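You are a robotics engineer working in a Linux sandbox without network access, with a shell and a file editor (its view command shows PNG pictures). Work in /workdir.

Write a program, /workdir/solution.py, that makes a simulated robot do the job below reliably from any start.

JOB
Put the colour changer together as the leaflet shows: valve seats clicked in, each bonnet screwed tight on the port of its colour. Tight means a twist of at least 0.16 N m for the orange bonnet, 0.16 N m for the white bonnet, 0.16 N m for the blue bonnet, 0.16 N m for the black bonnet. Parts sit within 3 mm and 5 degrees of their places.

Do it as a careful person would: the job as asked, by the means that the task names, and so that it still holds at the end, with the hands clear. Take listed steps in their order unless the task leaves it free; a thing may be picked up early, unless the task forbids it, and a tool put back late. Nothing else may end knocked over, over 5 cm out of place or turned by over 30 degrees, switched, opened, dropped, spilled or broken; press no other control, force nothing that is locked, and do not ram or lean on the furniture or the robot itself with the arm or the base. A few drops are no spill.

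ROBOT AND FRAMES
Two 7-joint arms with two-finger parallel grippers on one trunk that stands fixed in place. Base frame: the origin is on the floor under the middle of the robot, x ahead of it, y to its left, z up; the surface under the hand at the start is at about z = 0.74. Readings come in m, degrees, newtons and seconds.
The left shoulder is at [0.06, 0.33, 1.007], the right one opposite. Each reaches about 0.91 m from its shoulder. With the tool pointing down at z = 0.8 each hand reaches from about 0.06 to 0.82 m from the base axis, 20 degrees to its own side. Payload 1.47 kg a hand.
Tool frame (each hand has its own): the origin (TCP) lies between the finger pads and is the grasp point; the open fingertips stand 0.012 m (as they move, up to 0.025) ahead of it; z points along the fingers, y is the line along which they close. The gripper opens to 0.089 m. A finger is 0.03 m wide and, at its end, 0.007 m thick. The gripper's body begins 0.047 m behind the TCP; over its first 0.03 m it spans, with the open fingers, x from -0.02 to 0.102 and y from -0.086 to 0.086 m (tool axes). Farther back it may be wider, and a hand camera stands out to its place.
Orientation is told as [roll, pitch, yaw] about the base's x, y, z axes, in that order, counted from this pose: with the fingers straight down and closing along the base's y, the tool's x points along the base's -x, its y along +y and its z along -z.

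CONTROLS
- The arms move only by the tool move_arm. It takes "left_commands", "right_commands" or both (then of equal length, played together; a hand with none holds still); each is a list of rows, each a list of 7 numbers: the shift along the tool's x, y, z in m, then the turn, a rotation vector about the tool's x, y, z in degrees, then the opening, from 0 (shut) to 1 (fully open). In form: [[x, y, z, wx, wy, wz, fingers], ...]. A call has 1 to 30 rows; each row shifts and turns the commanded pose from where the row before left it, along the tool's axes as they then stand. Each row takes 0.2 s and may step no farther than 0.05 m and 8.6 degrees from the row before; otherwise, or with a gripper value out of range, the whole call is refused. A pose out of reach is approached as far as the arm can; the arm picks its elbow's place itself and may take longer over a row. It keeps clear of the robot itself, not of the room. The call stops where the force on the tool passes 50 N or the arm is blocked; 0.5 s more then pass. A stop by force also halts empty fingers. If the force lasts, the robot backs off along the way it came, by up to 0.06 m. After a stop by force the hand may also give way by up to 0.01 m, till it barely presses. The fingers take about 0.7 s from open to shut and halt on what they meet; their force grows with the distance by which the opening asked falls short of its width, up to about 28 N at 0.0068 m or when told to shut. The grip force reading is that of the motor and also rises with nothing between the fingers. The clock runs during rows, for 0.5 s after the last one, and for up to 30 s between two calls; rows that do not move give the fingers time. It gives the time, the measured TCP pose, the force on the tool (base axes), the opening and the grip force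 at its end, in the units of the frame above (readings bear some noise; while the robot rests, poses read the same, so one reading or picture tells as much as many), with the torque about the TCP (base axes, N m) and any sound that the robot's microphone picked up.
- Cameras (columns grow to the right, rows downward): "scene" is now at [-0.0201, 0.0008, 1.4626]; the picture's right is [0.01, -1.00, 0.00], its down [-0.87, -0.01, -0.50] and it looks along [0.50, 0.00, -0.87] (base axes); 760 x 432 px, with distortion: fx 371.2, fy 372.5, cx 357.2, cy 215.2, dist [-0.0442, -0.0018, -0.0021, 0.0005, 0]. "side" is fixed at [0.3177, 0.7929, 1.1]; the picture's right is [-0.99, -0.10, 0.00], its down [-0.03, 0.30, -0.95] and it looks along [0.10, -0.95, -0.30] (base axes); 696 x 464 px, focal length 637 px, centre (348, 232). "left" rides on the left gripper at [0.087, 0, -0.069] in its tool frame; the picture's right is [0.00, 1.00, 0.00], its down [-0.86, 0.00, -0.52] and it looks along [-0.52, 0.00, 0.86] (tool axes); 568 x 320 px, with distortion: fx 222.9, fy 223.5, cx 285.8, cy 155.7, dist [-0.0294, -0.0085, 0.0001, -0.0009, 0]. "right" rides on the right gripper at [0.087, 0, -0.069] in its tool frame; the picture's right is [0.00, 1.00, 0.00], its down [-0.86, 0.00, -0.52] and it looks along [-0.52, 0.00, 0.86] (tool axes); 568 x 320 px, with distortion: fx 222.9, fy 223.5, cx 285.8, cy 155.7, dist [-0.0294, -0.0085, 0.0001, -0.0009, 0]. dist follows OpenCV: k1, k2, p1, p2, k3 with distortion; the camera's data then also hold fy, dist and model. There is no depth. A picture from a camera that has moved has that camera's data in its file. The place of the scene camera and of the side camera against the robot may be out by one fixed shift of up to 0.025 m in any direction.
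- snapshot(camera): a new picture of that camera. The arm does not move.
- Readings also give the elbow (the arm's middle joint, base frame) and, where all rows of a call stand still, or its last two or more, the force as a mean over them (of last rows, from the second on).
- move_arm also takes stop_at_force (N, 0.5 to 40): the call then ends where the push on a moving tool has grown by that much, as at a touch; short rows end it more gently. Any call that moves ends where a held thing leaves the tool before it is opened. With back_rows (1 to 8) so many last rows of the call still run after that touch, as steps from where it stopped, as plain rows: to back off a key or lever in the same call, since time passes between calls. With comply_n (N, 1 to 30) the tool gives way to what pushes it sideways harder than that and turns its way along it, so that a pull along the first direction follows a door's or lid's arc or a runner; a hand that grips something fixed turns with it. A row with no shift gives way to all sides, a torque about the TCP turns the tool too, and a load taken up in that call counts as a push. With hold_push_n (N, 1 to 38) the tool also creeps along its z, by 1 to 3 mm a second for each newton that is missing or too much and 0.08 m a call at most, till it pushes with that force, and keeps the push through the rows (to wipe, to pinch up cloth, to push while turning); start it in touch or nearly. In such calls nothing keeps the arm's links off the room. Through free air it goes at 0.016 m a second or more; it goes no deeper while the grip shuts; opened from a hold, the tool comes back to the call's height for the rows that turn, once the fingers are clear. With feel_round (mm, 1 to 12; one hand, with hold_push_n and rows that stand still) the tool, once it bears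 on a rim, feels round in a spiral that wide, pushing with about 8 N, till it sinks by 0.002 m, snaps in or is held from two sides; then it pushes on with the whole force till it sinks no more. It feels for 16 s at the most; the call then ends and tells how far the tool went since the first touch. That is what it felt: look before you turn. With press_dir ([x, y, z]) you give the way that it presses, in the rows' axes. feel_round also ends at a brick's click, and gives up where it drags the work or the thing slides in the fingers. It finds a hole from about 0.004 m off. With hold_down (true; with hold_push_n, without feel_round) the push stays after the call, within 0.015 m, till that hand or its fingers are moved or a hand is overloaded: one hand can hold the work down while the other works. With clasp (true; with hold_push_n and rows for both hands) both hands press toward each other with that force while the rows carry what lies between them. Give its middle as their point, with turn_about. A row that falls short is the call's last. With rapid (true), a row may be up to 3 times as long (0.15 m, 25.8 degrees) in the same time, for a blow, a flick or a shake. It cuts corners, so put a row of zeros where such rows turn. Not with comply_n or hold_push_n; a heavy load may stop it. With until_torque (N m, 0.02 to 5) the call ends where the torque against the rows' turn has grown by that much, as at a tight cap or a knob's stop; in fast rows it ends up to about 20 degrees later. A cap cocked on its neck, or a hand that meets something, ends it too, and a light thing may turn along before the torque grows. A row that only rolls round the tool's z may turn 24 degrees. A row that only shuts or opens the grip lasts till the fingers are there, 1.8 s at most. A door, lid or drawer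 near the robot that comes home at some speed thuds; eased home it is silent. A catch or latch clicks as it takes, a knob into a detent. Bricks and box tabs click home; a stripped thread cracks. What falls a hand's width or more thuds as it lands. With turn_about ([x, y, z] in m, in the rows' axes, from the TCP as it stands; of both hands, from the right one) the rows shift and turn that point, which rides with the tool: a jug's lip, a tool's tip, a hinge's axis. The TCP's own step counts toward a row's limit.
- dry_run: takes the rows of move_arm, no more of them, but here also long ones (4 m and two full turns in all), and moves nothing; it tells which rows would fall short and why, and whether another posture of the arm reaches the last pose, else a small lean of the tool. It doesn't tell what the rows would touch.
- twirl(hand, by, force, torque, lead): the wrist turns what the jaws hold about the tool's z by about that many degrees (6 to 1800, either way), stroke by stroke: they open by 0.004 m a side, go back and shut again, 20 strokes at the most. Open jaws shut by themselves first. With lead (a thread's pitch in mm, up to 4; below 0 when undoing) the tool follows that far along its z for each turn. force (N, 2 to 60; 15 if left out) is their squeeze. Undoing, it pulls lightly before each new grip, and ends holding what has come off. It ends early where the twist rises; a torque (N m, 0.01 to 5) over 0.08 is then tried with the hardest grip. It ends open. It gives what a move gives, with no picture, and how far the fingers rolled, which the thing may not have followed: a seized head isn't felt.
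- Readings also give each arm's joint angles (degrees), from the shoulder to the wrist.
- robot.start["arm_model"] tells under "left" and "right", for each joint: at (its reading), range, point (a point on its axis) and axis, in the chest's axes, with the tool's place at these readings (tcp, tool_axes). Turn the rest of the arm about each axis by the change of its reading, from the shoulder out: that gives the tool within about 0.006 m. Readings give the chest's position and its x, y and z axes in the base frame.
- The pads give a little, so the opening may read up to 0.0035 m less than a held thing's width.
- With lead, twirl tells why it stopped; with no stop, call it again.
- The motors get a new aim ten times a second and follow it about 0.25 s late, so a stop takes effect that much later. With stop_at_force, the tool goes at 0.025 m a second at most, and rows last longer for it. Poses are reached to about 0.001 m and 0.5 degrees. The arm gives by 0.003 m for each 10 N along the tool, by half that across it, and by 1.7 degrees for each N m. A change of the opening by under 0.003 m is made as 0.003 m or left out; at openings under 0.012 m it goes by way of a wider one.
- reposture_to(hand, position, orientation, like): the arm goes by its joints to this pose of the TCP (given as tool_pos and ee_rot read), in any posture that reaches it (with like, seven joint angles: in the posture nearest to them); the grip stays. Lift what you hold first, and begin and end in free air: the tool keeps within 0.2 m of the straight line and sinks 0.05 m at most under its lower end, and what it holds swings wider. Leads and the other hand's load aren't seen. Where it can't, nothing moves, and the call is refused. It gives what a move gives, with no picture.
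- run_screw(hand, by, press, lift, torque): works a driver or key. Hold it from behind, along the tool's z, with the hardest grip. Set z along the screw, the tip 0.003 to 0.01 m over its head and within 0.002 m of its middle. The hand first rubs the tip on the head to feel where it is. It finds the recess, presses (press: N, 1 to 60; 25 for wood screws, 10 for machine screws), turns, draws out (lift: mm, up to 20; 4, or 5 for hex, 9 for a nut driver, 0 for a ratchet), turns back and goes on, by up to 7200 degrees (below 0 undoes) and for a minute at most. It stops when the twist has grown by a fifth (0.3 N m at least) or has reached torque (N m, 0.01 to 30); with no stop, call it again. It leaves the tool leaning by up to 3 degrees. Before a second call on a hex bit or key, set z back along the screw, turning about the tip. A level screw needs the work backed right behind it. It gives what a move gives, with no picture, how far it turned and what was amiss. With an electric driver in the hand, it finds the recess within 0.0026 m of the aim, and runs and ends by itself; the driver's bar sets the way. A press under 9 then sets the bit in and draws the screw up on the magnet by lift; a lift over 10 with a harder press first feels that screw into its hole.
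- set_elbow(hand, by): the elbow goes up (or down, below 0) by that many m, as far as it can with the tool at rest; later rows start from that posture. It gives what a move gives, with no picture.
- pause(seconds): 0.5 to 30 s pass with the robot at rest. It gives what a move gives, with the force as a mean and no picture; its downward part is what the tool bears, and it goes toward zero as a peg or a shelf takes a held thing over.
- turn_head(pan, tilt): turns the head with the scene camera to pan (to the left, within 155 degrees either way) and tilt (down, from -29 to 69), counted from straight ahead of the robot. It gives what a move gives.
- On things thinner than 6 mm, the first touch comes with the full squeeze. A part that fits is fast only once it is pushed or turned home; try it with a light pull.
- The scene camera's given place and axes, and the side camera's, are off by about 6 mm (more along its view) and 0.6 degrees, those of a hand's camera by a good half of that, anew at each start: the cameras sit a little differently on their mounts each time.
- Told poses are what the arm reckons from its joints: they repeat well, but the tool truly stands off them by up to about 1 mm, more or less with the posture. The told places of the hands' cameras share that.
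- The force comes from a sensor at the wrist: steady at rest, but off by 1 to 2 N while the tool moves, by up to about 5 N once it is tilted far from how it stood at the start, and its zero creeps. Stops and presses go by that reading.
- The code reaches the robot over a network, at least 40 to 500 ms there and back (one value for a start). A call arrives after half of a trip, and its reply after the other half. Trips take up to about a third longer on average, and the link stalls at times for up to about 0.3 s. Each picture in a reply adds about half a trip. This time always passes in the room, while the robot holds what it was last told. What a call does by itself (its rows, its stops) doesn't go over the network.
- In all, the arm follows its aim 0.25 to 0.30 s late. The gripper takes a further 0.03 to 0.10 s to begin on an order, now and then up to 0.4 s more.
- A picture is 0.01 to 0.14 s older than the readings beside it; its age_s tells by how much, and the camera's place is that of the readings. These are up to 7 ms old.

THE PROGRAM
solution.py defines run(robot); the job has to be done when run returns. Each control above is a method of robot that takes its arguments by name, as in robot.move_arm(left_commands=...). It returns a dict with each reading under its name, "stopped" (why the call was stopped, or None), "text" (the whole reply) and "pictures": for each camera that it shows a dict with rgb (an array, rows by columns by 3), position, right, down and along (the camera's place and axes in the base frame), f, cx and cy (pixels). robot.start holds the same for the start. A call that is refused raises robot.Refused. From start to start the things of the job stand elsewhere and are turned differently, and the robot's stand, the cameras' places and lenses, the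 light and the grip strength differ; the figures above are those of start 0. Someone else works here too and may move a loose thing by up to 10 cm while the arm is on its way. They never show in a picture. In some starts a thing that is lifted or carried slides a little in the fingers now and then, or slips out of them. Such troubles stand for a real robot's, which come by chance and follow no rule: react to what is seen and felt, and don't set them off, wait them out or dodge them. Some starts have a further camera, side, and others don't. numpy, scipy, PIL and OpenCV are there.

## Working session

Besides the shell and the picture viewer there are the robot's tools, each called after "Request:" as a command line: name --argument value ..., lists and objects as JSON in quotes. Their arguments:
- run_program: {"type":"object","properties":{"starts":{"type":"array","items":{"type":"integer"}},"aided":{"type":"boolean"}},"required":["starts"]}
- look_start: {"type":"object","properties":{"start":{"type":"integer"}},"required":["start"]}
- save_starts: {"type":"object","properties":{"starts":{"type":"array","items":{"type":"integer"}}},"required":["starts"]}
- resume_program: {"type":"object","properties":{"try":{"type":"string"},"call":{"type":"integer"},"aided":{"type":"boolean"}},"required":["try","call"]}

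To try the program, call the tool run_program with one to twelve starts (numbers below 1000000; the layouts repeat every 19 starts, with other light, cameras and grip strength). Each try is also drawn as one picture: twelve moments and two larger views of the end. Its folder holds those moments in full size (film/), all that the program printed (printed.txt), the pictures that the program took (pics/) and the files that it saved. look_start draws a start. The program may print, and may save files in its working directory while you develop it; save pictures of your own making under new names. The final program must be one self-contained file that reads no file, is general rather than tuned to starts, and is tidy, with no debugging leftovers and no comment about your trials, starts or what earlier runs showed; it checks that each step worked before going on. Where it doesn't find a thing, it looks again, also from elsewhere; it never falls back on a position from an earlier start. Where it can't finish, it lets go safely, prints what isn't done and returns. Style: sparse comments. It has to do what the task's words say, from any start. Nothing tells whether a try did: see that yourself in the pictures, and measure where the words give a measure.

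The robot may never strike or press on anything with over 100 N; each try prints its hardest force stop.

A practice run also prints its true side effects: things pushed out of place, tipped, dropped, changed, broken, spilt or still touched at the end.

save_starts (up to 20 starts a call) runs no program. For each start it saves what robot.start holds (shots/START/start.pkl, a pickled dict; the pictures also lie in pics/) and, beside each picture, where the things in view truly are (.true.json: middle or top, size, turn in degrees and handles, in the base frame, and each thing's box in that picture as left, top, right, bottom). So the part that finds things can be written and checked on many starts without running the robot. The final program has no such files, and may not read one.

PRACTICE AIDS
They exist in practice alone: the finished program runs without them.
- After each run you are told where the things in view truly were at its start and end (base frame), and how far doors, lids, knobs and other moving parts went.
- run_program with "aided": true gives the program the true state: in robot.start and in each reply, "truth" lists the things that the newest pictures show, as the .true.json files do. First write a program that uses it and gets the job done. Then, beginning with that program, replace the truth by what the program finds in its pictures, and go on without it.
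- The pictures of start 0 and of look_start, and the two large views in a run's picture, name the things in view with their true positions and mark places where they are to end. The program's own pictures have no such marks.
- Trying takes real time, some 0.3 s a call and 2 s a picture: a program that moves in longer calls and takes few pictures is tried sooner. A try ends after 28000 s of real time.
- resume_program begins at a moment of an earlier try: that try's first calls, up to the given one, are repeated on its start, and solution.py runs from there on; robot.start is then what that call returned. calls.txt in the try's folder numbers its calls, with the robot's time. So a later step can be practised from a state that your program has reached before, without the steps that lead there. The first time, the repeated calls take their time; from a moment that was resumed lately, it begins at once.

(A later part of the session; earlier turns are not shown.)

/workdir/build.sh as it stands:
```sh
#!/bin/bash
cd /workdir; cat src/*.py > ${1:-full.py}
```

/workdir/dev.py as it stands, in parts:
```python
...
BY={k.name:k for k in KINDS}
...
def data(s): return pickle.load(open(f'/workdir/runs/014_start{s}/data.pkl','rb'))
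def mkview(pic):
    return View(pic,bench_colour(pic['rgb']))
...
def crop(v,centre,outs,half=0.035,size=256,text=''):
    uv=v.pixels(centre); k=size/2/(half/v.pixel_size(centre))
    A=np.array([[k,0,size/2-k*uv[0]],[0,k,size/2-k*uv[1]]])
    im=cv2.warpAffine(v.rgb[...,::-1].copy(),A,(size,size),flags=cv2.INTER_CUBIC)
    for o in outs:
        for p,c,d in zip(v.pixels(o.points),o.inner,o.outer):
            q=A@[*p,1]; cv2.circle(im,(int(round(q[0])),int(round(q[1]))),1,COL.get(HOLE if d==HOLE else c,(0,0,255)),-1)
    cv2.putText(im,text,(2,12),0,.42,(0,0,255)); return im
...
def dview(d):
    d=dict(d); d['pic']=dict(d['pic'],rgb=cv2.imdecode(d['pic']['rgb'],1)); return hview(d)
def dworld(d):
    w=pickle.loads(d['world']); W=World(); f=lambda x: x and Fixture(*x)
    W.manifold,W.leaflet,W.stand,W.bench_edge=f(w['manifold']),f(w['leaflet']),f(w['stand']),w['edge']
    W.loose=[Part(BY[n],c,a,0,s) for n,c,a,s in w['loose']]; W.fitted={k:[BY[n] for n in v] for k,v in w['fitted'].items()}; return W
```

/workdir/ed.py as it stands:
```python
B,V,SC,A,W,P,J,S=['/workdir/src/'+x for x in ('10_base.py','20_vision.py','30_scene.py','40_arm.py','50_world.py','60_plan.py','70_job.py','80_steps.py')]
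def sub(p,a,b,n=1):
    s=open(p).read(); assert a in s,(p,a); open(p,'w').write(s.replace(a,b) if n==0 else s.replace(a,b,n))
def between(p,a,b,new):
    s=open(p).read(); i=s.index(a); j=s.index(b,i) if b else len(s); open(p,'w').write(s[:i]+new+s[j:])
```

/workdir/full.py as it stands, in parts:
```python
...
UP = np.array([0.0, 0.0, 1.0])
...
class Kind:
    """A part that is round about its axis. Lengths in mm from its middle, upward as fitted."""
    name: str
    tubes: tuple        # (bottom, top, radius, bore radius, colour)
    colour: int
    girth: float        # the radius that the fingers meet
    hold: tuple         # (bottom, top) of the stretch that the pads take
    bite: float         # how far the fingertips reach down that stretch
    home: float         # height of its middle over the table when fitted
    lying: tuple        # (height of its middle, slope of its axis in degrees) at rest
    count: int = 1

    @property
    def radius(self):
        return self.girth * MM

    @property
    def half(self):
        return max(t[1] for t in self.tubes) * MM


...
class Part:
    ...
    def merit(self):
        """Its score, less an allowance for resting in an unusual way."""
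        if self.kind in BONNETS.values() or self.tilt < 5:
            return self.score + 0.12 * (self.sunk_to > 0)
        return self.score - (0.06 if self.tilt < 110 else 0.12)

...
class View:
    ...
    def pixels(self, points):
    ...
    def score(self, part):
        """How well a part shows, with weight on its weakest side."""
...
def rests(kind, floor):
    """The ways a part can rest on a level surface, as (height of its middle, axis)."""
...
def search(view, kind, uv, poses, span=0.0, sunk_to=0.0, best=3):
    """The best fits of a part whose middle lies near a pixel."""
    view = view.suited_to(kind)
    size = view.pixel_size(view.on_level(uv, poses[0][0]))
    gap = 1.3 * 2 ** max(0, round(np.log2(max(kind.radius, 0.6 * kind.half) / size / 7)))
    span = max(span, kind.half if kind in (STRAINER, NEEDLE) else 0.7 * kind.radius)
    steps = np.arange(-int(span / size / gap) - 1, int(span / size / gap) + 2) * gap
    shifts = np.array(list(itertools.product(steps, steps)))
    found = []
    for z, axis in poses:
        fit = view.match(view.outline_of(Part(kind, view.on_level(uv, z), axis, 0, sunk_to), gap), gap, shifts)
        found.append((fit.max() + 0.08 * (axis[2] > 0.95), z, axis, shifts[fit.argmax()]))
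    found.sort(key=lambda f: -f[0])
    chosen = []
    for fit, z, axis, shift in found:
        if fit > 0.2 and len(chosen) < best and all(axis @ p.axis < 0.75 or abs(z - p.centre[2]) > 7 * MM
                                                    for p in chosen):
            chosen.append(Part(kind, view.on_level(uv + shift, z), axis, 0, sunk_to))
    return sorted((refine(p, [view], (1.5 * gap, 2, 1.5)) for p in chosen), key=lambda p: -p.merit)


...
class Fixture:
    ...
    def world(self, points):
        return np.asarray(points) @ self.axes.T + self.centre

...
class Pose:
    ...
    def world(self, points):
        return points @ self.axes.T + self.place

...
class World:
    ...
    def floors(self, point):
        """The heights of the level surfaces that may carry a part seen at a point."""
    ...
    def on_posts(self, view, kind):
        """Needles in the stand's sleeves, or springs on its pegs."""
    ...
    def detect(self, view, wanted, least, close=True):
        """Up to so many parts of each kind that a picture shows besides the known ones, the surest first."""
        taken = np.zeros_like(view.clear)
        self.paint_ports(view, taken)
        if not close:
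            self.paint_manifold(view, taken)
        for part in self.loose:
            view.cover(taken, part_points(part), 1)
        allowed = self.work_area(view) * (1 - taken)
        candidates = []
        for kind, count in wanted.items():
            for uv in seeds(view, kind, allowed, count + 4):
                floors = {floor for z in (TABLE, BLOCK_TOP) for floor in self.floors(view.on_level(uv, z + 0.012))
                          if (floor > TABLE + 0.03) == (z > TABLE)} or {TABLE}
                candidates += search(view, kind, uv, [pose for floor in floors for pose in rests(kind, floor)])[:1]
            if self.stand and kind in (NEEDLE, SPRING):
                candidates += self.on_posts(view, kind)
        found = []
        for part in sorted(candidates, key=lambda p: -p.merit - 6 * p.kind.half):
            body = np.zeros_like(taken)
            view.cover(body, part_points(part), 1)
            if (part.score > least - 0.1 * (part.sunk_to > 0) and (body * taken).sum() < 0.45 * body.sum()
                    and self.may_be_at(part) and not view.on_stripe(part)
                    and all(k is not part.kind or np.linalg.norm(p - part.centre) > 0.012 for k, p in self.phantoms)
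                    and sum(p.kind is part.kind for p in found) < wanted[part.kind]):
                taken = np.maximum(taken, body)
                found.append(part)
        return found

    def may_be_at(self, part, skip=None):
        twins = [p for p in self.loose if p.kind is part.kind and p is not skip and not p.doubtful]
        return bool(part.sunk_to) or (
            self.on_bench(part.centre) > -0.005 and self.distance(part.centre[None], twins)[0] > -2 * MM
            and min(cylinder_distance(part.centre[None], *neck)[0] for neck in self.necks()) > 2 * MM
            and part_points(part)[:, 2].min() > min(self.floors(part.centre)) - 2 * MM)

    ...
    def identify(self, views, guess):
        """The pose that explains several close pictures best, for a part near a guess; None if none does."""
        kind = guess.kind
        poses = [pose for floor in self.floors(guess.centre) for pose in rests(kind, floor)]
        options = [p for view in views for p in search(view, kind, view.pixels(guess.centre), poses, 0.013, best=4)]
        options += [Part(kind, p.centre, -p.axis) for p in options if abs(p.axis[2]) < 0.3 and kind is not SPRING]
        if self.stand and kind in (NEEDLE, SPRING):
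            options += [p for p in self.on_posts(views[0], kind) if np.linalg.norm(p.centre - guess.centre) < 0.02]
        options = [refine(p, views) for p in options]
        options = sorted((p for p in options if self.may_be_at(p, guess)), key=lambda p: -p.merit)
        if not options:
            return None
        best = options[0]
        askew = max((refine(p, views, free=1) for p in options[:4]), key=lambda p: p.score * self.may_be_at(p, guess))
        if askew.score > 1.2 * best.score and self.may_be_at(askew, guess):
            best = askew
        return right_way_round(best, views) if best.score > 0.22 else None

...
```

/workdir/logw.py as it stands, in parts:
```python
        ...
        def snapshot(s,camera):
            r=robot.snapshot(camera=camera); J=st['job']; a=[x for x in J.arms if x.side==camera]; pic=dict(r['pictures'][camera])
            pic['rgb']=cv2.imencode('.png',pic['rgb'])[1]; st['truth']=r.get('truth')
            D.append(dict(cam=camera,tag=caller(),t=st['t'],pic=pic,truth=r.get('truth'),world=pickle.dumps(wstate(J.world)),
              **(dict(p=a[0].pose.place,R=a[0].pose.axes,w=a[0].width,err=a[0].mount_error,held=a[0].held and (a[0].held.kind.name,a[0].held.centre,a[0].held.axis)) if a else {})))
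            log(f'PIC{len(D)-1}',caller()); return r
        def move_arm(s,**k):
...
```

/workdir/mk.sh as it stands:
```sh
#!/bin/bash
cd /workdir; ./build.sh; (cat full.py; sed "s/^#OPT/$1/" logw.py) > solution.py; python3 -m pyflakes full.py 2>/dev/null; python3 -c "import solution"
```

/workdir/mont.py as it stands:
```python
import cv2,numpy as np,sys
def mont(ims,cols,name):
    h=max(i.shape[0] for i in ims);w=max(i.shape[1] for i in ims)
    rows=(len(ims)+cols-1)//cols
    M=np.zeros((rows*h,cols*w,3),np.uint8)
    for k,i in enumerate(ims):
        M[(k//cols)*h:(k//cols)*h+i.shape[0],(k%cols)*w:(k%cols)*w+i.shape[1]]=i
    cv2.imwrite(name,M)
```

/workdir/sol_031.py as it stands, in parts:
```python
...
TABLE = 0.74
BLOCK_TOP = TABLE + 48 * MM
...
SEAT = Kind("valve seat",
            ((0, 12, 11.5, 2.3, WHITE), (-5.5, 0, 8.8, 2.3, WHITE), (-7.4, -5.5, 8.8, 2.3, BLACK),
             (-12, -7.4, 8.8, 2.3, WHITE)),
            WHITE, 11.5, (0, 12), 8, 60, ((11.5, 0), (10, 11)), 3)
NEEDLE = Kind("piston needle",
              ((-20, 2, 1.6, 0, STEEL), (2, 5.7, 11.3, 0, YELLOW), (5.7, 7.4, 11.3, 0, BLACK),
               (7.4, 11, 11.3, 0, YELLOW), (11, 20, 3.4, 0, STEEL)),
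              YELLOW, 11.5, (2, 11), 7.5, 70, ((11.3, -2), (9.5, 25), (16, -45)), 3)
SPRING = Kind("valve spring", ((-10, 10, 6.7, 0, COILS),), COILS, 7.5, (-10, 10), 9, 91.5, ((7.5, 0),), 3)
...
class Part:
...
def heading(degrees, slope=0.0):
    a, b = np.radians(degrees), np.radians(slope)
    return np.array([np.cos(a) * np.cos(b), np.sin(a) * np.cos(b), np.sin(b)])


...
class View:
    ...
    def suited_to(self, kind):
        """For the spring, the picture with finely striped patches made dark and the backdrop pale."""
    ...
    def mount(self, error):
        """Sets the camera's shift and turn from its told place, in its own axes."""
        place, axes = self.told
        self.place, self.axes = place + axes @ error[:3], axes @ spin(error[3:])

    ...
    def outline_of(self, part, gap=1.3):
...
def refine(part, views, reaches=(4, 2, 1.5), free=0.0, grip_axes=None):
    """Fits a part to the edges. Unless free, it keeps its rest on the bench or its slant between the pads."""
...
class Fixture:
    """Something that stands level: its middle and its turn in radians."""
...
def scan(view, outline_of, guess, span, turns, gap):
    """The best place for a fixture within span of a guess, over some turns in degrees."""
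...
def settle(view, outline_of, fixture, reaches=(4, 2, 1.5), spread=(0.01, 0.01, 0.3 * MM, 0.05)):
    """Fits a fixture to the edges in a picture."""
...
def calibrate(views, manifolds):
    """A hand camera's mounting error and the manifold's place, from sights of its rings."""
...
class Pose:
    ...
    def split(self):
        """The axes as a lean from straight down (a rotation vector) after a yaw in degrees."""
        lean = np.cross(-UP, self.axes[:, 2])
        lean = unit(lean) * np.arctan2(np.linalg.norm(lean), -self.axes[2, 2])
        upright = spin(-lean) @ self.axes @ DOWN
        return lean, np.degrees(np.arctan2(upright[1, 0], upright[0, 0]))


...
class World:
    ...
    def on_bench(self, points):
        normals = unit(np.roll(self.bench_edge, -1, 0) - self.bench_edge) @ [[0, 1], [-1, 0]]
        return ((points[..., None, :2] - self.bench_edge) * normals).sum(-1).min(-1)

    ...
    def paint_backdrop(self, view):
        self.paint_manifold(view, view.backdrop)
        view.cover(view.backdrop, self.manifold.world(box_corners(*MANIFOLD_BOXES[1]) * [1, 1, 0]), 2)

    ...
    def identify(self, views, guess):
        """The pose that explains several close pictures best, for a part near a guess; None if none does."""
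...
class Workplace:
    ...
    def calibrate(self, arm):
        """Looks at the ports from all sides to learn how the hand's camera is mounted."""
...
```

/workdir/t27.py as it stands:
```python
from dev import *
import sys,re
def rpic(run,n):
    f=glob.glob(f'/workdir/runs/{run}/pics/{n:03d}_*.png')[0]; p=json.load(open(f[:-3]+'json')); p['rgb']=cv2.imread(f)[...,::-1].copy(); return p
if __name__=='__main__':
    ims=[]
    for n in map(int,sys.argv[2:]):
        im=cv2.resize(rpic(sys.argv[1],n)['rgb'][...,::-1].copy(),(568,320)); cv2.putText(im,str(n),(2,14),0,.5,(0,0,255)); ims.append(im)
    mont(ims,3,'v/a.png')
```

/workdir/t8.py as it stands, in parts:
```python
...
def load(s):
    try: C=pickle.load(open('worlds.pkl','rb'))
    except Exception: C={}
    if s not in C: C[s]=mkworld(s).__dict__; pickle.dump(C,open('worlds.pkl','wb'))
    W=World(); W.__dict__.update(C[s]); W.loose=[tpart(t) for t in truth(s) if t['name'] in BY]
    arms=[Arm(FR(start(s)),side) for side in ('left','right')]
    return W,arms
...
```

View /workdir/v/a.png

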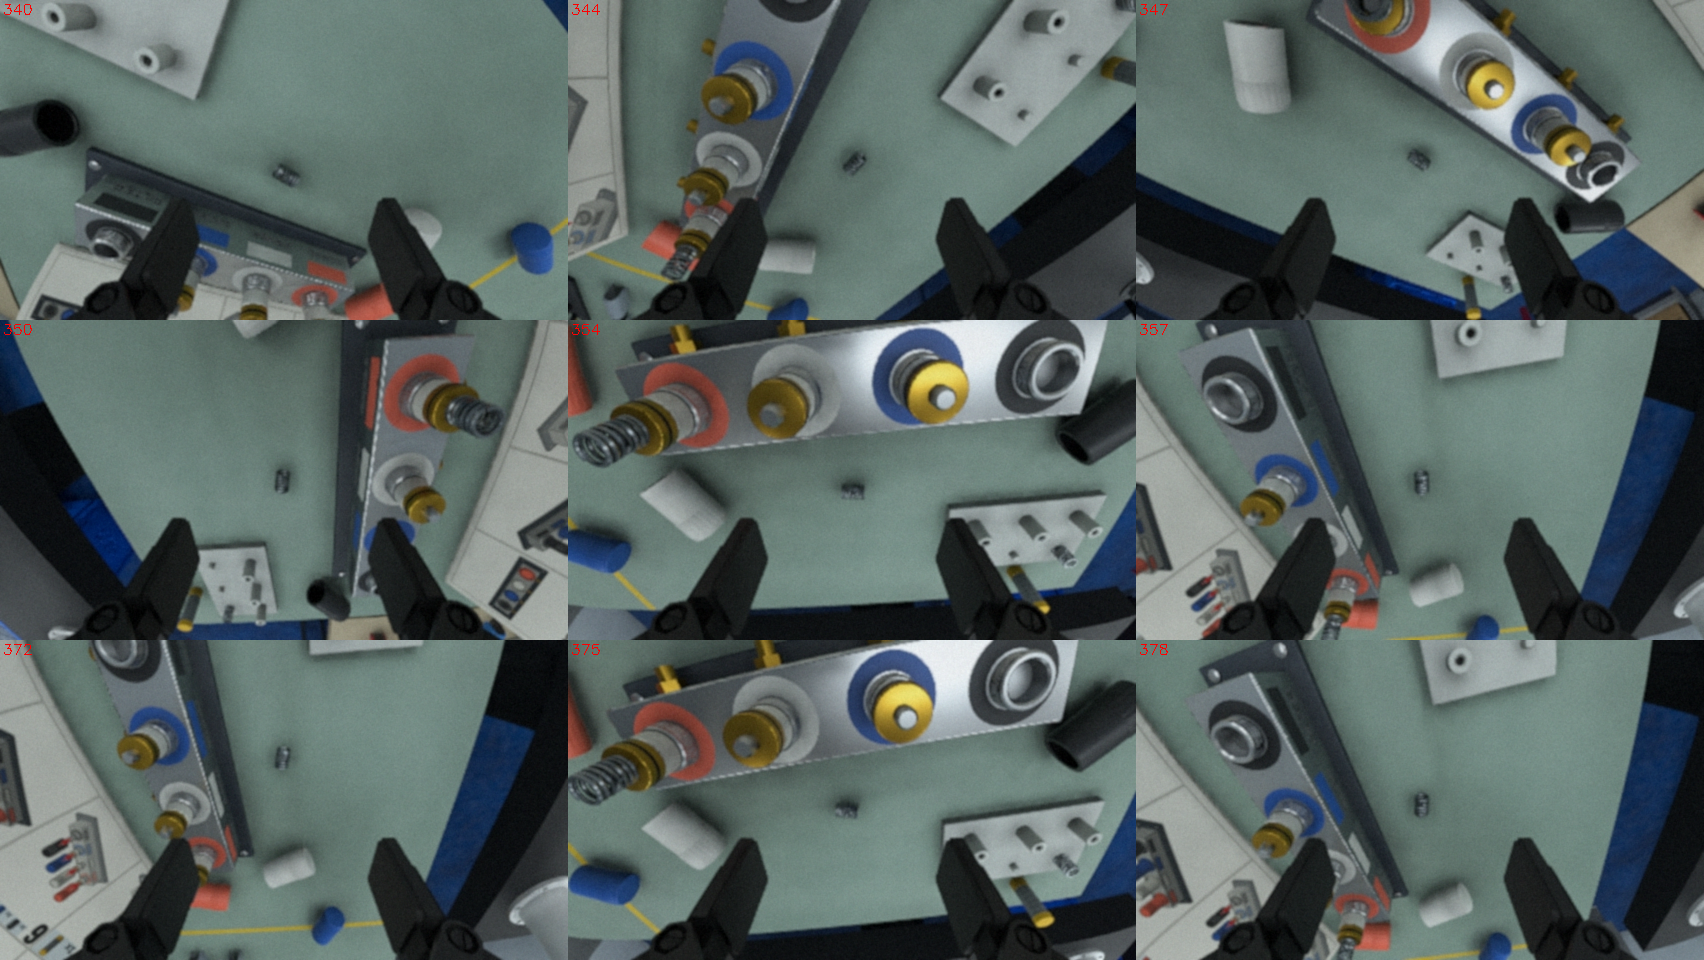

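```bash
cd /workdir; cat > solution.py <<'E'
def run(robot):
    S=robot.start
    print({k:v for k,v in S.items() if k in('left_tool_pos','left_ee_rot','left_gripper_width','stopped')})
    def show():
        r=robot.snapshot(camera='left')
        print([(t['centre'],t['tilt'],t['yaw']) for t in r['truth'] if t['name']=='valve spring'])
    show()
    for o in (.22,.17,.12,0):
        r=robot.move_arm(left_commands=[[0]*6+[o]])
        print(r['left_tool_pos'],r['left_gripper_width'],r['left_ft_force']); show()
E
```

```text
(no output)
```

Request:
resume_program --try "031_start107" --call 323 --aided true

```text
start 107: the program ran to its end; ended at 479 s after 9 calls; force stops 0; side effects: cc spring1 is still touched; picture: runs/032_start107/film.png
truly, at the start (base frame, m): piston needle middle [0.447, -0.09, 0.772], turned 90.0 degrees; valve spring middle [0.399, -0.09, 0.76], turned 90.0 degrees; piston needle middle [0.447, -0.14, 0.772], turned 90.0 degrees; valve spring middle [0.399, -0.14, 0.76], turned 90.0 degrees; piston needle middle [0.447, -0.19, 0.772], turned 90.0 degrees; valve spring middle [0.399, -0.19, 0.76], turned 90.0 degrees; paint strainer middle [0.355, -0.158, 0.766], turned 86.0 degrees; valve seat middle [0.404, -0.021, 0.752], turned 171.0 degrees; valve seat middle [0.545, 0.286, 0.752], turned 172.0 degrees; valve seat middle [0.343, -0.108, 0.752], turned 84.0 degrees; orange bonnet middle [0.624, 0.217, 0.757], turned -15.0 degrees; white bonnet middle [0.503, 0.169, 0.757], turned 22.0 degrees; blue bonnet middle [0.451, 0.315, 0.757], turned 67.0 degrees; black bonnet middle [0.542, -0.172, 0.757], turned 127.0 degrees; needle stand middle [0.423, -0.14, 0.757], turned -90.0 degrees; red sample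 middle [0.637, -0.35, 0.755], turned -87.0 degrees
truly, at the end (base frame, m): piston needle middle [0.588, 0.104, 0.81], turned 120.0 degrees; valve spring middle [0.588, 0.104, 0.832], turned 120.0 degrees; piston needle middle [0.588, 0.042, 0.81], turned 102.0 degrees; valve spring middle [0.496, 0.023, 0.747], turned 165.0 degrees; piston needle middle [0.588, -0.02, 0.81], turned 105.0 degrees; valve spring middle [0.398, -0.19, 0.76], turned 90.0 degrees; paint strainer middle [0.355, -0.158, 0.766], turned 86.0 degrees; valve seat middle [0.588, 0.041, 0.8], turned -173.0 degrees; valve seat middle [0.588, 0.103, 0.8], turned 157.0 degrees; valve seat middle [0.588, -0.021, 0.8], turned 113.0 degrees; orange bonnet middle [0.624, 0.217, 0.757], turned -15.0 degrees; white bonnet middle [0.503, 0.169, 0.757], turned 22.0 degrees; blue bonnet middle [0.451, 0.315, 0.757], turned 67.0 degrees; black bonnet middle [0.542, -0.172, 0.757], turned 127.0 degrees; needle stand middle [0.422, -0.14, 0.757], turned -90.0 degrees; leaflet middle [0.795, 0.048, 0.873], turned -87.0 degrees
truly, parts that move: sample box right front ear turns from 90 (shut) to 0 (open) degrees: -0 at the start, -0 to -0 on the way, -0 at the end
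{'stopped': None, 'left_tool_pos': [0.4943, 0.0231, 0.7751], 'left_ee_rot': [-0.5, -0.2, 75.0], 'left_gripper_width': 0.0255}
[([0.588, 0.104, 0.832], 0, 120.0), ([0.495, 0.023, 0.747], 90, 172.0), ([0.398, -0.19, 0.76], 0, 90.0)]
[0.4943, 0.0231, 0.7752] 0.0197 [0.1, 0.6, 0.1]
[([0.588, 0.104, 0.832], 0, 120.0), ([0.495, 0.023, 0.747], 90, 172.0), ([0.398, -0.19, 0.76], 0, 90.0)]
[0.4943, 0.0231, 0.7752] 0.0157 [0.2, 0.4, 0.1]
[([0.588, 0.104, 0.832], 0, 120.0), ([0.495, 0.023, 0.747], 90, 172.0), ([0.398, -0.19, 0.76], 0, 90.0)]
[0.4945, 0.0229, 0.7756] 0.0113 [-0.1, 0.4, 1.2]
[([0.588, 0.104, 0.832], 0, 120.0), ([0.495, 0.023, 0.747], 90, 163.0), ([0.398, -0.19, 0.76], 0, 90.0)]
[0.4955, 0.0229, 0.7785] 0.0 [0.0, 0.0, 6.1]
[([0.588, 0.104, 0.832], 0, 120.0), ([0.496, 0.023, 0.747], 90, 165.0), ([0.398, -0.19, 0.76], 0, 90.0)]
```

```bash
cd /workdir; cp sol_031.py solution.py; md5sum solution.py
ls runs/031_start107/pics | grep png | sort -n | sed -n 1,16p | tr '\n' ' '
cat > t28.py <<'E'
from t27 import *
run='031_start107'
N=[int(f.split('/')[-1].split('_')[0]) for f in glob.glob(f'runs/{run}/pics/*_left.png')]; N=sorted(n for n in N if n>0)
W=World(); W.manifold=Fixture(np.array([.588,.01,BLOCK_TOP]),0.); W.leaflet=Fixture(np.array([.72,.04,TABLE]),0.05)
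W.bench_edge=np.array([[.3,-.26],[.9,-.26],[.9,.7],[.3,.7]])
if W.on_bench(np.array([.5,0,0]))<0: W.bench_edge=W.bench_edge[::-1]
W.fitted=dict(orange=[SEAT,NEEDLE,SPRING],white=[SEAT,NEEDLE],blue=[SEAT,NEEDLE],black=[])
views=[mkview(rpic(run,n)) for n in N[:6]]
sights=[settle(v,ring_outline,scan(v,ring_outline,W.manifold,.02,(-2,0,2),5.2),(8,4,2),(.01,.01,.004,.05)) for v in views]
err,W.manifold=calibrate(views,sights); print(err*1000,W.manifold.centre)
def hv(n):
    v=mkview(rpic(run,n)); v.mount(err); W.paint_backdrop(v); return v
if __name__=='__main__':
  ims=[]
  for ns in ((340,344,347),(350,354,357),(372,375,378)):
    vs=[hv(n) for n in ns]; g=Part(SPRING,np.array([.495,.023,.7475]),heading(90))
    a=refine(g,vs); b=refine(a,vs,free=1); c=W.identify(vs,g)
    for t,p in (('rest',a),('free',b),('ident',c)): print(ns,t,p and ((p.centre*1000).round(1),round(p.tilt),round(p.score,2)))
    for v in vs:
        ims.append(crop(v,a.centre,[v.outline_of(a)],.025,200))
    for v in vs:
        u=copy.copy(v.suited_to(SPRING)); u.rgb=np.clip(u.rgb,0,255).astype(np.uint8); ims.append(crop(u,a.centre,[v.outline_of(c or a)],.025,200))
  mont(ims,6,'v/a.png')
E
python3 t28.py
```

```text
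5cd5488dbde75337c3d7f816e4094df7  solution.py
000_left.png 000_right.png 000_scene.png 000_side.png 009_scene.png 015_left.png 018_left.png 022_left.png 025_left.png 029_left.png 033_left.png 045_left.png 049_left.png 052_left.png 064_left.png 067_left.png [ 0.9285  0.7531  3.0491 -1.318   1.5252  0.5222] [0.5881 0.0102 0.7881]
(340, 344, 347) rest (array([495.1,  23. , 747.9]), 90, 0.26)
(340, 344, 347) free (array([495.,  23., 748.]), 92, 0.26)
(340, 344, 347) ident (array([495. ,  23. , 747.9]), 90, 0.26)
(350, 354, 357) rest (array([494.8,  23.6, 747.6]), 90, 0.29)
(350, 354, 357) free (array([494.8,  23.2, 747.8]), 90, 0.3)
(350, 354, 357) ident (array([494.7,  23.3, 749.6]), 0, 0.27)
(372, 375, 378) rest (array([497.4,  22. , 747.4]), 90, 0.31)
(372, 375, 378) free (array([497.4,  21.8, 747.3]), 93, 0.32)
(372, 375, 378) ident (array([496.8,  19. , 750.1]), 0, 0.3)
```

View /workdir/v/a.png

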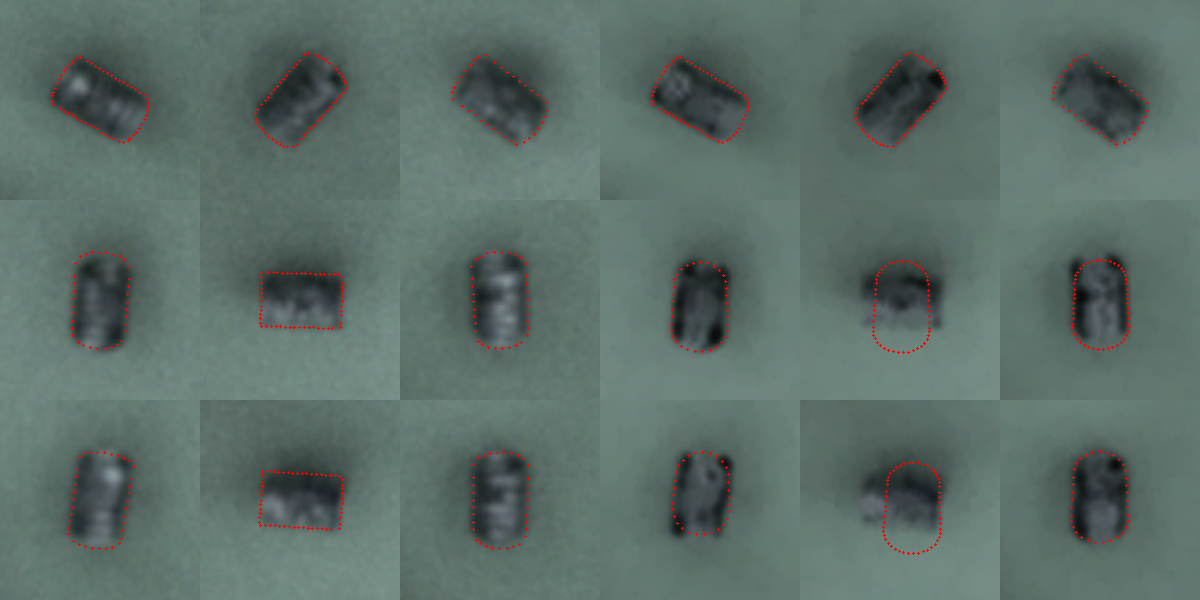

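```bash
cd /workdir; cat t14.py; ls -d runs/0[12]*/ runs/030*/ | while read d; do [ -f $d/data.pkl ] && echo -n "$(basename $d) "; done
```

```text
from t9 import *
# pairs of examine views
def pairs(run,kindname):
    D=rdata(run); out=[]; i=0
    while i<len(D)-1:
        if D[i]['tag'].endswith('examine/look') and D[i+1]['tag']==D[i]['tag']:
            d=D[i+1]; P=Pose(d['p'],d['R']); aim=P.world(np.array([-.03,0,.085])); aim2=Pose(D[i]['p'],D[i]['R']).world(np.array([-.03,0,.085]))
            mid=(d['p']+D[i]['p'])/2-UP*.085
            T=[t for t in (d['truth'] or [])+(D[i]['truth'] or []) if t['name'] in BY and np.linalg.norm((np.array(t['centre'])-mid)[:2])<.025]
            if T:
                t=min(T,key=lambda t:np.linalg.norm((np.array(t['centre'])-mid)[:2]))
                if kindname in t['name']: out.append((run,i,t,D[i],d))
            i+=2
        else: i+=1
    return out
if __name__=='__main__':
    ims=[]
    for run in sys.argv[2:]:
        for r,i,t,a,b in pairs(run,sys.argv[1]):
            W=dworld(b); views=[dview(a),dview(b)]; k=BY[t['name']]; c=np.array(t['centre'])
            W.loose=[q for q in W.loose if q.kind is not k]; p=W.identify(views,Part(k,c+[.002,-.002,0],UP))
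            ok=p is not None and np.linalg.norm(p.centre-c)<.004 and (abs(p.tilt-t['tilt'])<15 or k is SPRING and abs(180-p.tilt-t['tilt'])<15)
            print(r[-6:],i,k.name.split()[-1],'true',t['tilt'],c[2],'ok' if ok else 'BAD',p and f'{p.tilt:.0f} s{p.score:.2f} {((p.centre-c)*1000).round(1)}')
            if p is not None and (not ok or os.environ.get('ALL')): ims+=[ev(v,p,150,f'{i} {t["tilt"]}>{p.tilt:.0f}') for v in views]
    if ims: mont(ims[:48],8,'v/a.png')
014_start1 014_start2 014_start3 014_start4 014_start5 014_start6 014_start7 014_start8 016_start0 017_start11 017_start14 017_start2 017_start3 017_start5 017_start8 018_start0 019_start0 019_start2 019_start5 020_start1 020_start3 020_start6 021_start4 021_start7 021_start8 021_start9 022_start20 022_start22 022_start23 022_start26 022_start28 022_start29 022_start30 022_start31 022_start32 022_start33 023_start23 023_start31 024_start19 024_start21 024_start24 024_start25 024_start27 024_start28 024_start34 024_start35 024_start36 024_start37 025_start34 025_start38 025_start41 025_start43 026_start39 026_start40 026_start42 026_start44 026_start48 026_start50 026_start51 026_start53 026_start54 026_start56 027_start45 027_start46 027_start47 027_start49 027_start52 027_start53 027_start55 027_start57 027_start58 027_start60 028_start59 028_start61 028_start62 028_start63 028_start64 028_start65 028_start66 028_start67 030_start61 030_start62 030_start68 030_start69 030_start70 030_start71 030_start72 030_start73 
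```

```bash
cd /workdir; cat > t29.py <<'E'
from dev import *
import sys
def groups(run):
    D=pickle.load(open(run+'/data.pkl','rb')); i=0
    while i<len(D):
        j=i
        while j<len(D) and D[j]['tag']==D[i]['tag'] and D[i]['tag'].endswith('examine/look') and j-i<3: j+=1
        if j-i==3:
            G=D[i:j]; mid=np.mean([Pose(d['p'],d['R']).world(np.array([-.03,0,0])) for d in G],0)
            T=[t for d in G for t in d['truth'] or [] if t['name'] in BY and np.linalg.norm((np.array(t['centre'])-mid)[:2])<.012]
            if T and all(d['err'] is not None for d in G): yield i,T[0],G
        i=max(j,i+1)
def options(W,views,guess):
    kind=guess.kind
    poses=[pose for floor in W.floors(guess.centre) for pose in rests(kind,floor)]
    O=[p for view in views for p in search(view,kind,view.pixels(guess.centre),poses,0.013,best=4)]
    O+=[Part(kind,p.centre,-p.axis) for p in O if abs(p.axis[2])<0.3 and kind is not SPRING]
    if W.stand and kind in (NEEDLE,SPRING): O+=[p for p in W.on_posts(views[0],kind) if np.linalg.norm(p.centre-guess.centre)<0.02]
    O=[refine(p,views) for p in O]
    return [(p.centre,p.axis,p.sunk_to,[v.score(p) for v in views]) for p in O if W.may_be_at(p,guess)]
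if __name__=='__main__':
    out=[]; seen=collections.Counter()
    for run in sorted(glob.glob('runs/02[2-8]_*')+glob.glob('runs/030_*')):
        if not os.path.exists(run+'/data.pkl'): continue
        for i,t,G in groups(run):
            k=BY[t['name']]; c=np.array(t['centre']); key=(run,k.name,*np.round(c/.01))
            if k.name.split()[-1] not in sys.argv[1] or seen[key]>=2: continue
            seen[key]+=1; W=dworld(G[-1]); W.loose=[q for q in W.loose if q.kind is not k]; views=[dview(d) for d in G]
            for v in views: W.paint_backdrop(v)
            out.append((run,i,t,options(W,views,Part(k,c+[.002,-.002,0],UP))))
    pickle.dump(out,open(f'/tmp/opt_{sys.argv[1]}.pkl','wb')); print(len(out))
E
(timeout 560 python3 t29.py spring,needle,strainer & timeout 560 python3 t29.py seat; wait)
```

```text
113Traceback (most recent call last):
  File "/workdir/t29.py", line 1, in <module>
    from dev import *
  File "/workdir/dev.py", line 5, in <module>
    np.set_printoptions(precision=4,suppress=True,linewidth=200)
    ^^
NameError: name 'np' is not defined
```

```bash
cd /workdir; ls /tmp/opt_*; [ -f /tmp/opt_seat.pkl ] || timeout 500 python3 t29.py seat; [ -f /tmp/opt_spring,needle,strainer.pkl ] || timeout 500 python3 t29.py spring,needle,strainer
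cat > t30.py <<'E'
from dev import *
R=[r for f in glob.glob('/tmp/opt_*.pkl') for r in pickle.load(open(f,'rb'))]
def tilt(a): return np.degrees(np.arccos(np.clip(a[2],-1,1)))
def good(o,t):
    d=abs(tilt(o[1])-t['tilt']); 
    if 'spring' in t['name']: d=min(d,abs(180-tilt(o[1])-t['tilt']))
    return d<20 and np.linalg.norm(o[0]-t['centre'])<.005
def prior(o,k): 
    tl=tilt(o[1]); return .12*(o[2]>0) if tl<5 else -k*(1 if tl<110 else 2)
rules={'now':lambda o:np.mean(o[3])+prior(o,.06),'p.03':lambda o:np.mean(o[3])+prior(o,.03),'p0':lambda o:np.mean(o[3])+prior(o,0),
 'mix.06':lambda o:(np.mean(o[3])+min(o[3]))/2+prior(o,.06),'mix.02':lambda o:(np.mean(o[3])+min(o[3]))/2+prior(o,.02),'mix0':lambda o:(np.mean(o[3])+min(o[3]))/2+prior(o,0),'min0':lambda o:min(o[3])+prior(o,0)}
C=collections.defaultdict(collections.Counter)
for run,i,t,O in R:
    key=(t['name'],'up' if t['tilt']<20 else 'down' if t['tilt']>160 else 'lying')
    C[key]['n']+=1; C[key]['any']+=any(good(o,t) for o in O)
    for n,f in rules.items(): C[key][n]+=bool(O) and good(max(O,key=f),t)
for k in sorted(C): print(k,{a:int(b) for a,b in C[k].items()})
for run,i,t,O in R:
    if 'spring' in t['name'] and O:
        g=[o for o in O if good(o,t)]; b=[o for o in O if not good(o,t) and abs(tilt(o[1])-t['tilt'])>30]
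        f=lambda L: L and (lambda o:(round(tilt(o[1])),np.round(o[3],2).tolist()))(max(L,key=lambda o:np.mean(o[3])))
        print(run[-11:],i,t['tilt'],t['centre'][2],f(g),f(b))
E
python3 t30.py
```

```text
/tmp/opt_seat.pkl
68
('paint strainer', 'lying') {'n': 2, 'any': 2, 'now': 2, 'p.03': 2, 'p0': 2, 'mix.06': 2, 'mix.02': 2, 'mix0': 2, 'min0': 2}
('paint strainer', 'up') {'n': 16, 'any': 16, 'now': 16, 'p.03': 16, 'p0': 16, 'mix.06': 16, 'mix.02': 16, 'mix0': 16, 'min0': 16}
('piston needle', 'lying') {'n': 11, 'any': 11, 'now': 11, 'p.03': 11, 'p0': 10, 'mix.06': 11, 'mix.02': 11, 'mix0': 11, 'min0': 11}
('piston needle', 'up') {'n': 7, 'any': 7, 'now': 7, 'p.03': 7, 'p0': 7, 'mix.06': 7, 'mix.02': 7, 'mix0': 7, 'min0': 7}
('valve seat', 'down') {'n': 29, 'any': 29, 'now': 27, 'p.03': 29, 'p0': 29, 'mix.06': 27, 'mix.02': 29, 'mix0': 29, 'min0': 29}
('valve seat', 'lying') {'n': 51, 'any': 51, 'now': 50, 'p.03': 50, 'p0': 50, 'mix.06': 50, 'mix.02': 50, 'mix0': 50, 'min0': 49}
('valve seat', 'up') {'n': 33, 'any': 32, 'now': 32, 'p.03': 32, 'p0': 32, 'mix.06': 32, 'mix.02': 32, 'mix0': 32, 'min0': 32}
('valve spring', 'lying') {'n': 28, 'any': 27, 'now': 20, 'p.03': 26, 'p0': 26, 'mix.06': 25, 'mix.02': 25, 'mix0': 25, 'min0': 25}
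('valve spring', 'up') {'n': 4, 'any': 4, 'now': 4, 'p.03': 4, 'p0': 4, 'mix.06': 4, 'mix.02': 4, 'mix0': 4, 'min0': 4}
022_start26 36 0 0.76 (0, [0.45, 0.35, 0.45]) (90, [0.42, 0.1, 0.34])
025_start34 30 90 0.747 (90, [0.35, 0.4, 0.37]) (0, [0.23, 0.11, 0.51])
025_start34 33 90 0.747 (90, [0.45, 0.3, 0.33]) (0, [0.53, 0.12, 0.18])
025_start34 37 90 0.747 (90, [0.45, 0.31, 0.43]) (0, [0.23, 0.13, 0.58])
025_start34 40 90 0.747 (90, [0.33, 0.3, 0.39]) (0, [0.18, 0.12, 0.54])
025_start38 68 0 0.798 (0, [0.33, 0.03, 0.37]) (90, [0.15, 0.0, 0.4])
025_start38 129 90 0.747 (90, [0.25, 0.49, 0.39]) (0, [0.07, 0.54, 0.17])
025_start38 132 90 0.747 (90, [0.37, 0.35, 0.36]) (0, [0.48, 0.17, 0.11])
025_start38 143 0 0.798 (0, [0.36, 0.11, 0.08]) (90, [0.01, 0.0, 0.39])
025_start41 28 91 0.795 [] (0, [0.26, 0.12, 0.06])
025_start41 43 90 0.747 (90, [0.41, 0.29, 0.6]) (0, [0.22, 0.13, 0.6])
025_start41 46 90 0.747 (90, [0.55, 0.34, 0.47]) (0, [0.23, 0.15, 0.61])
025_start43 24 90 0.747 (90, [0.36, 0.24, 0.35]) (0, [0.47, 0.14, 0.16])
025_start43 27 90 0.747 (90, [0.32, 0.22, 0.42]) (0, [0.16, 0.13, 0.51])
025_start43 31 90 0.747 (90, [0.29, 0.21, 0.45]) (0, [0.15, 0.12, 0.47])
025_start43 34 90 0.747 (90, [0.56, 0.34, 0.34]) (0, [0.63, 0.11, 0.14])
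025_start43 38 90 0.747 (90, [0.32, 0.26, 0.45]) (0, [0.2, 0.12, 0.57])
027_start53 26 90 0.795 (90, [0.24, 0.44, 0.0]) (0, [0.05, 0.14, 0.34])
027_start53 30 90 0.795 (90, [0.19, 0.55, 0.01]) (0, [0.04, 0.23, 0.22])
028_start64 43 90 0.747 (90, [0.41, 0.28, 0.58]) (0, [0.15, 0.09, 0.64])
028_start64 48 90 0.747 (90, [0.44, 0.53, 0.51]) (0, [0.6, 0.13, 0.24])
028_start64 51 90 0.747 (90, [0.67, 0.44, 0.42]) (0, [0.74, 0.14, 0.21])
028_start64 55 90 0.747 (90, [0.56, 0.38, 0.43]) (0, [0.65, 0.14, 0.16])
028_start64 65 90 0.747 (90, [0.63, 0.38, 0.43]) (0, [0.38, 0.16, 0.35])
028_start64 68 90 0.747 (90, [0.47, 0.3, 0.56]) (0, [0.23, 0.13, 0.66])
028_start64 73 90 0.747 (90, [0.56, 0.22, 0.24]) (0, [0.63, 0.08, 0.04])
028_start64 77 90 0.747 (90, [0.52, 0.21, 0.21]) (0, [0.58, 0.13, 0.09])
028_start64 91 90 0.747 (90, [0.48, 0.33, 0.66]) (0, [0.22, 0.13, 0.71])
028_start64 94 90 0.747 (90, [0.57, 0.37, 0.55]) (0, [0.64, 0.14, 0.24])
028_start66 28 90 0.747 (90, [0.45, 0.25, 0.35]) (0, [0.51, 0.1, 0.21])
028_start66 37 90 0.747 (90, [0.33, 0.19, 0.34]) (0, [0.19, 0.08, 0.45])
030_start71 78 0 0.76 (0, [0.32, 0.37, 0.55]) (90, [0.24, 0.15, 0.26])
```

```bash
cd /workdir; cat > /tmp/e.py <<'E'
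import sys; sys.path.insert(0,'/workdir')
from ed import *
sub(B,'''    @property
    def merit(self):
''','''    def merit(self, allowance=0.06):
''')
sub(B,"return self.score - (0.06 if self.tilt < 110 else 0.12)","return self.score - allowance * (1 if self.tilt < 110 else 2)")
sub(W,"        options = sorted((p for p in options if self.may_be_at(p, guess)), key=lambda p: -p.merit)\n",
"        options = sorted((p for p in options if self.may_be_at(p, guess)),\n                         key=lambda p: -p.merit(0 if kind is SPRING else 0.03))\n")
sub(W,"key=lambda p: -p.merit - 6","key=lambda p: -p.merit() - 6")
sub(V,"key=lambda p: -p.merit)","key=lambda p: -p.merit())")
sub(S,"key=lambda p: -p.merit)","key=lambda p: -p.merit())")
E
python3 /tmp/e.py; grep -n "merit" src/*.py logw.py; python3 t28.py | grep ident; ./mk.sh "DROP=dict(spring=.5,needle=.15);DROPLEN=.3;LAST=9"; python3 unused.py; awk 'length>120' full.py
```

```text
src/10_base.py:82:    def merit(self, allowance=0.06):
src/20_vision.py:387:    return sorted((refine(p, [view], (1.5 * gap, 2, 1.5)) for p in chosen), key=lambda p: -p.merit())
src/50_world.py:160:        for part in sorted(candidates, key=lambda p: -p.merit() - 6 * p.kind.half):
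src/50_world.py:201:                         key=lambda p: -p.merit(0 if kind is SPRING else 0.03))
src/80_steps.py:58:        for guess in sorted(self.world.detect(view, {kind: 3}, 0.2), key=lambda p: -p.merit()):
(340, 344, 347) ident (array([495. ,  23. , 747.9]), 90, 0.26)
(350, 354, 357) ident (array([494.8,  23.7, 747.6]), 90, 0.29)
(372, 375, 378) ident (array([497.4,  21.9, 747.4]), 90, 0.3)
never read: ['_', 'run']
undefined: []
```

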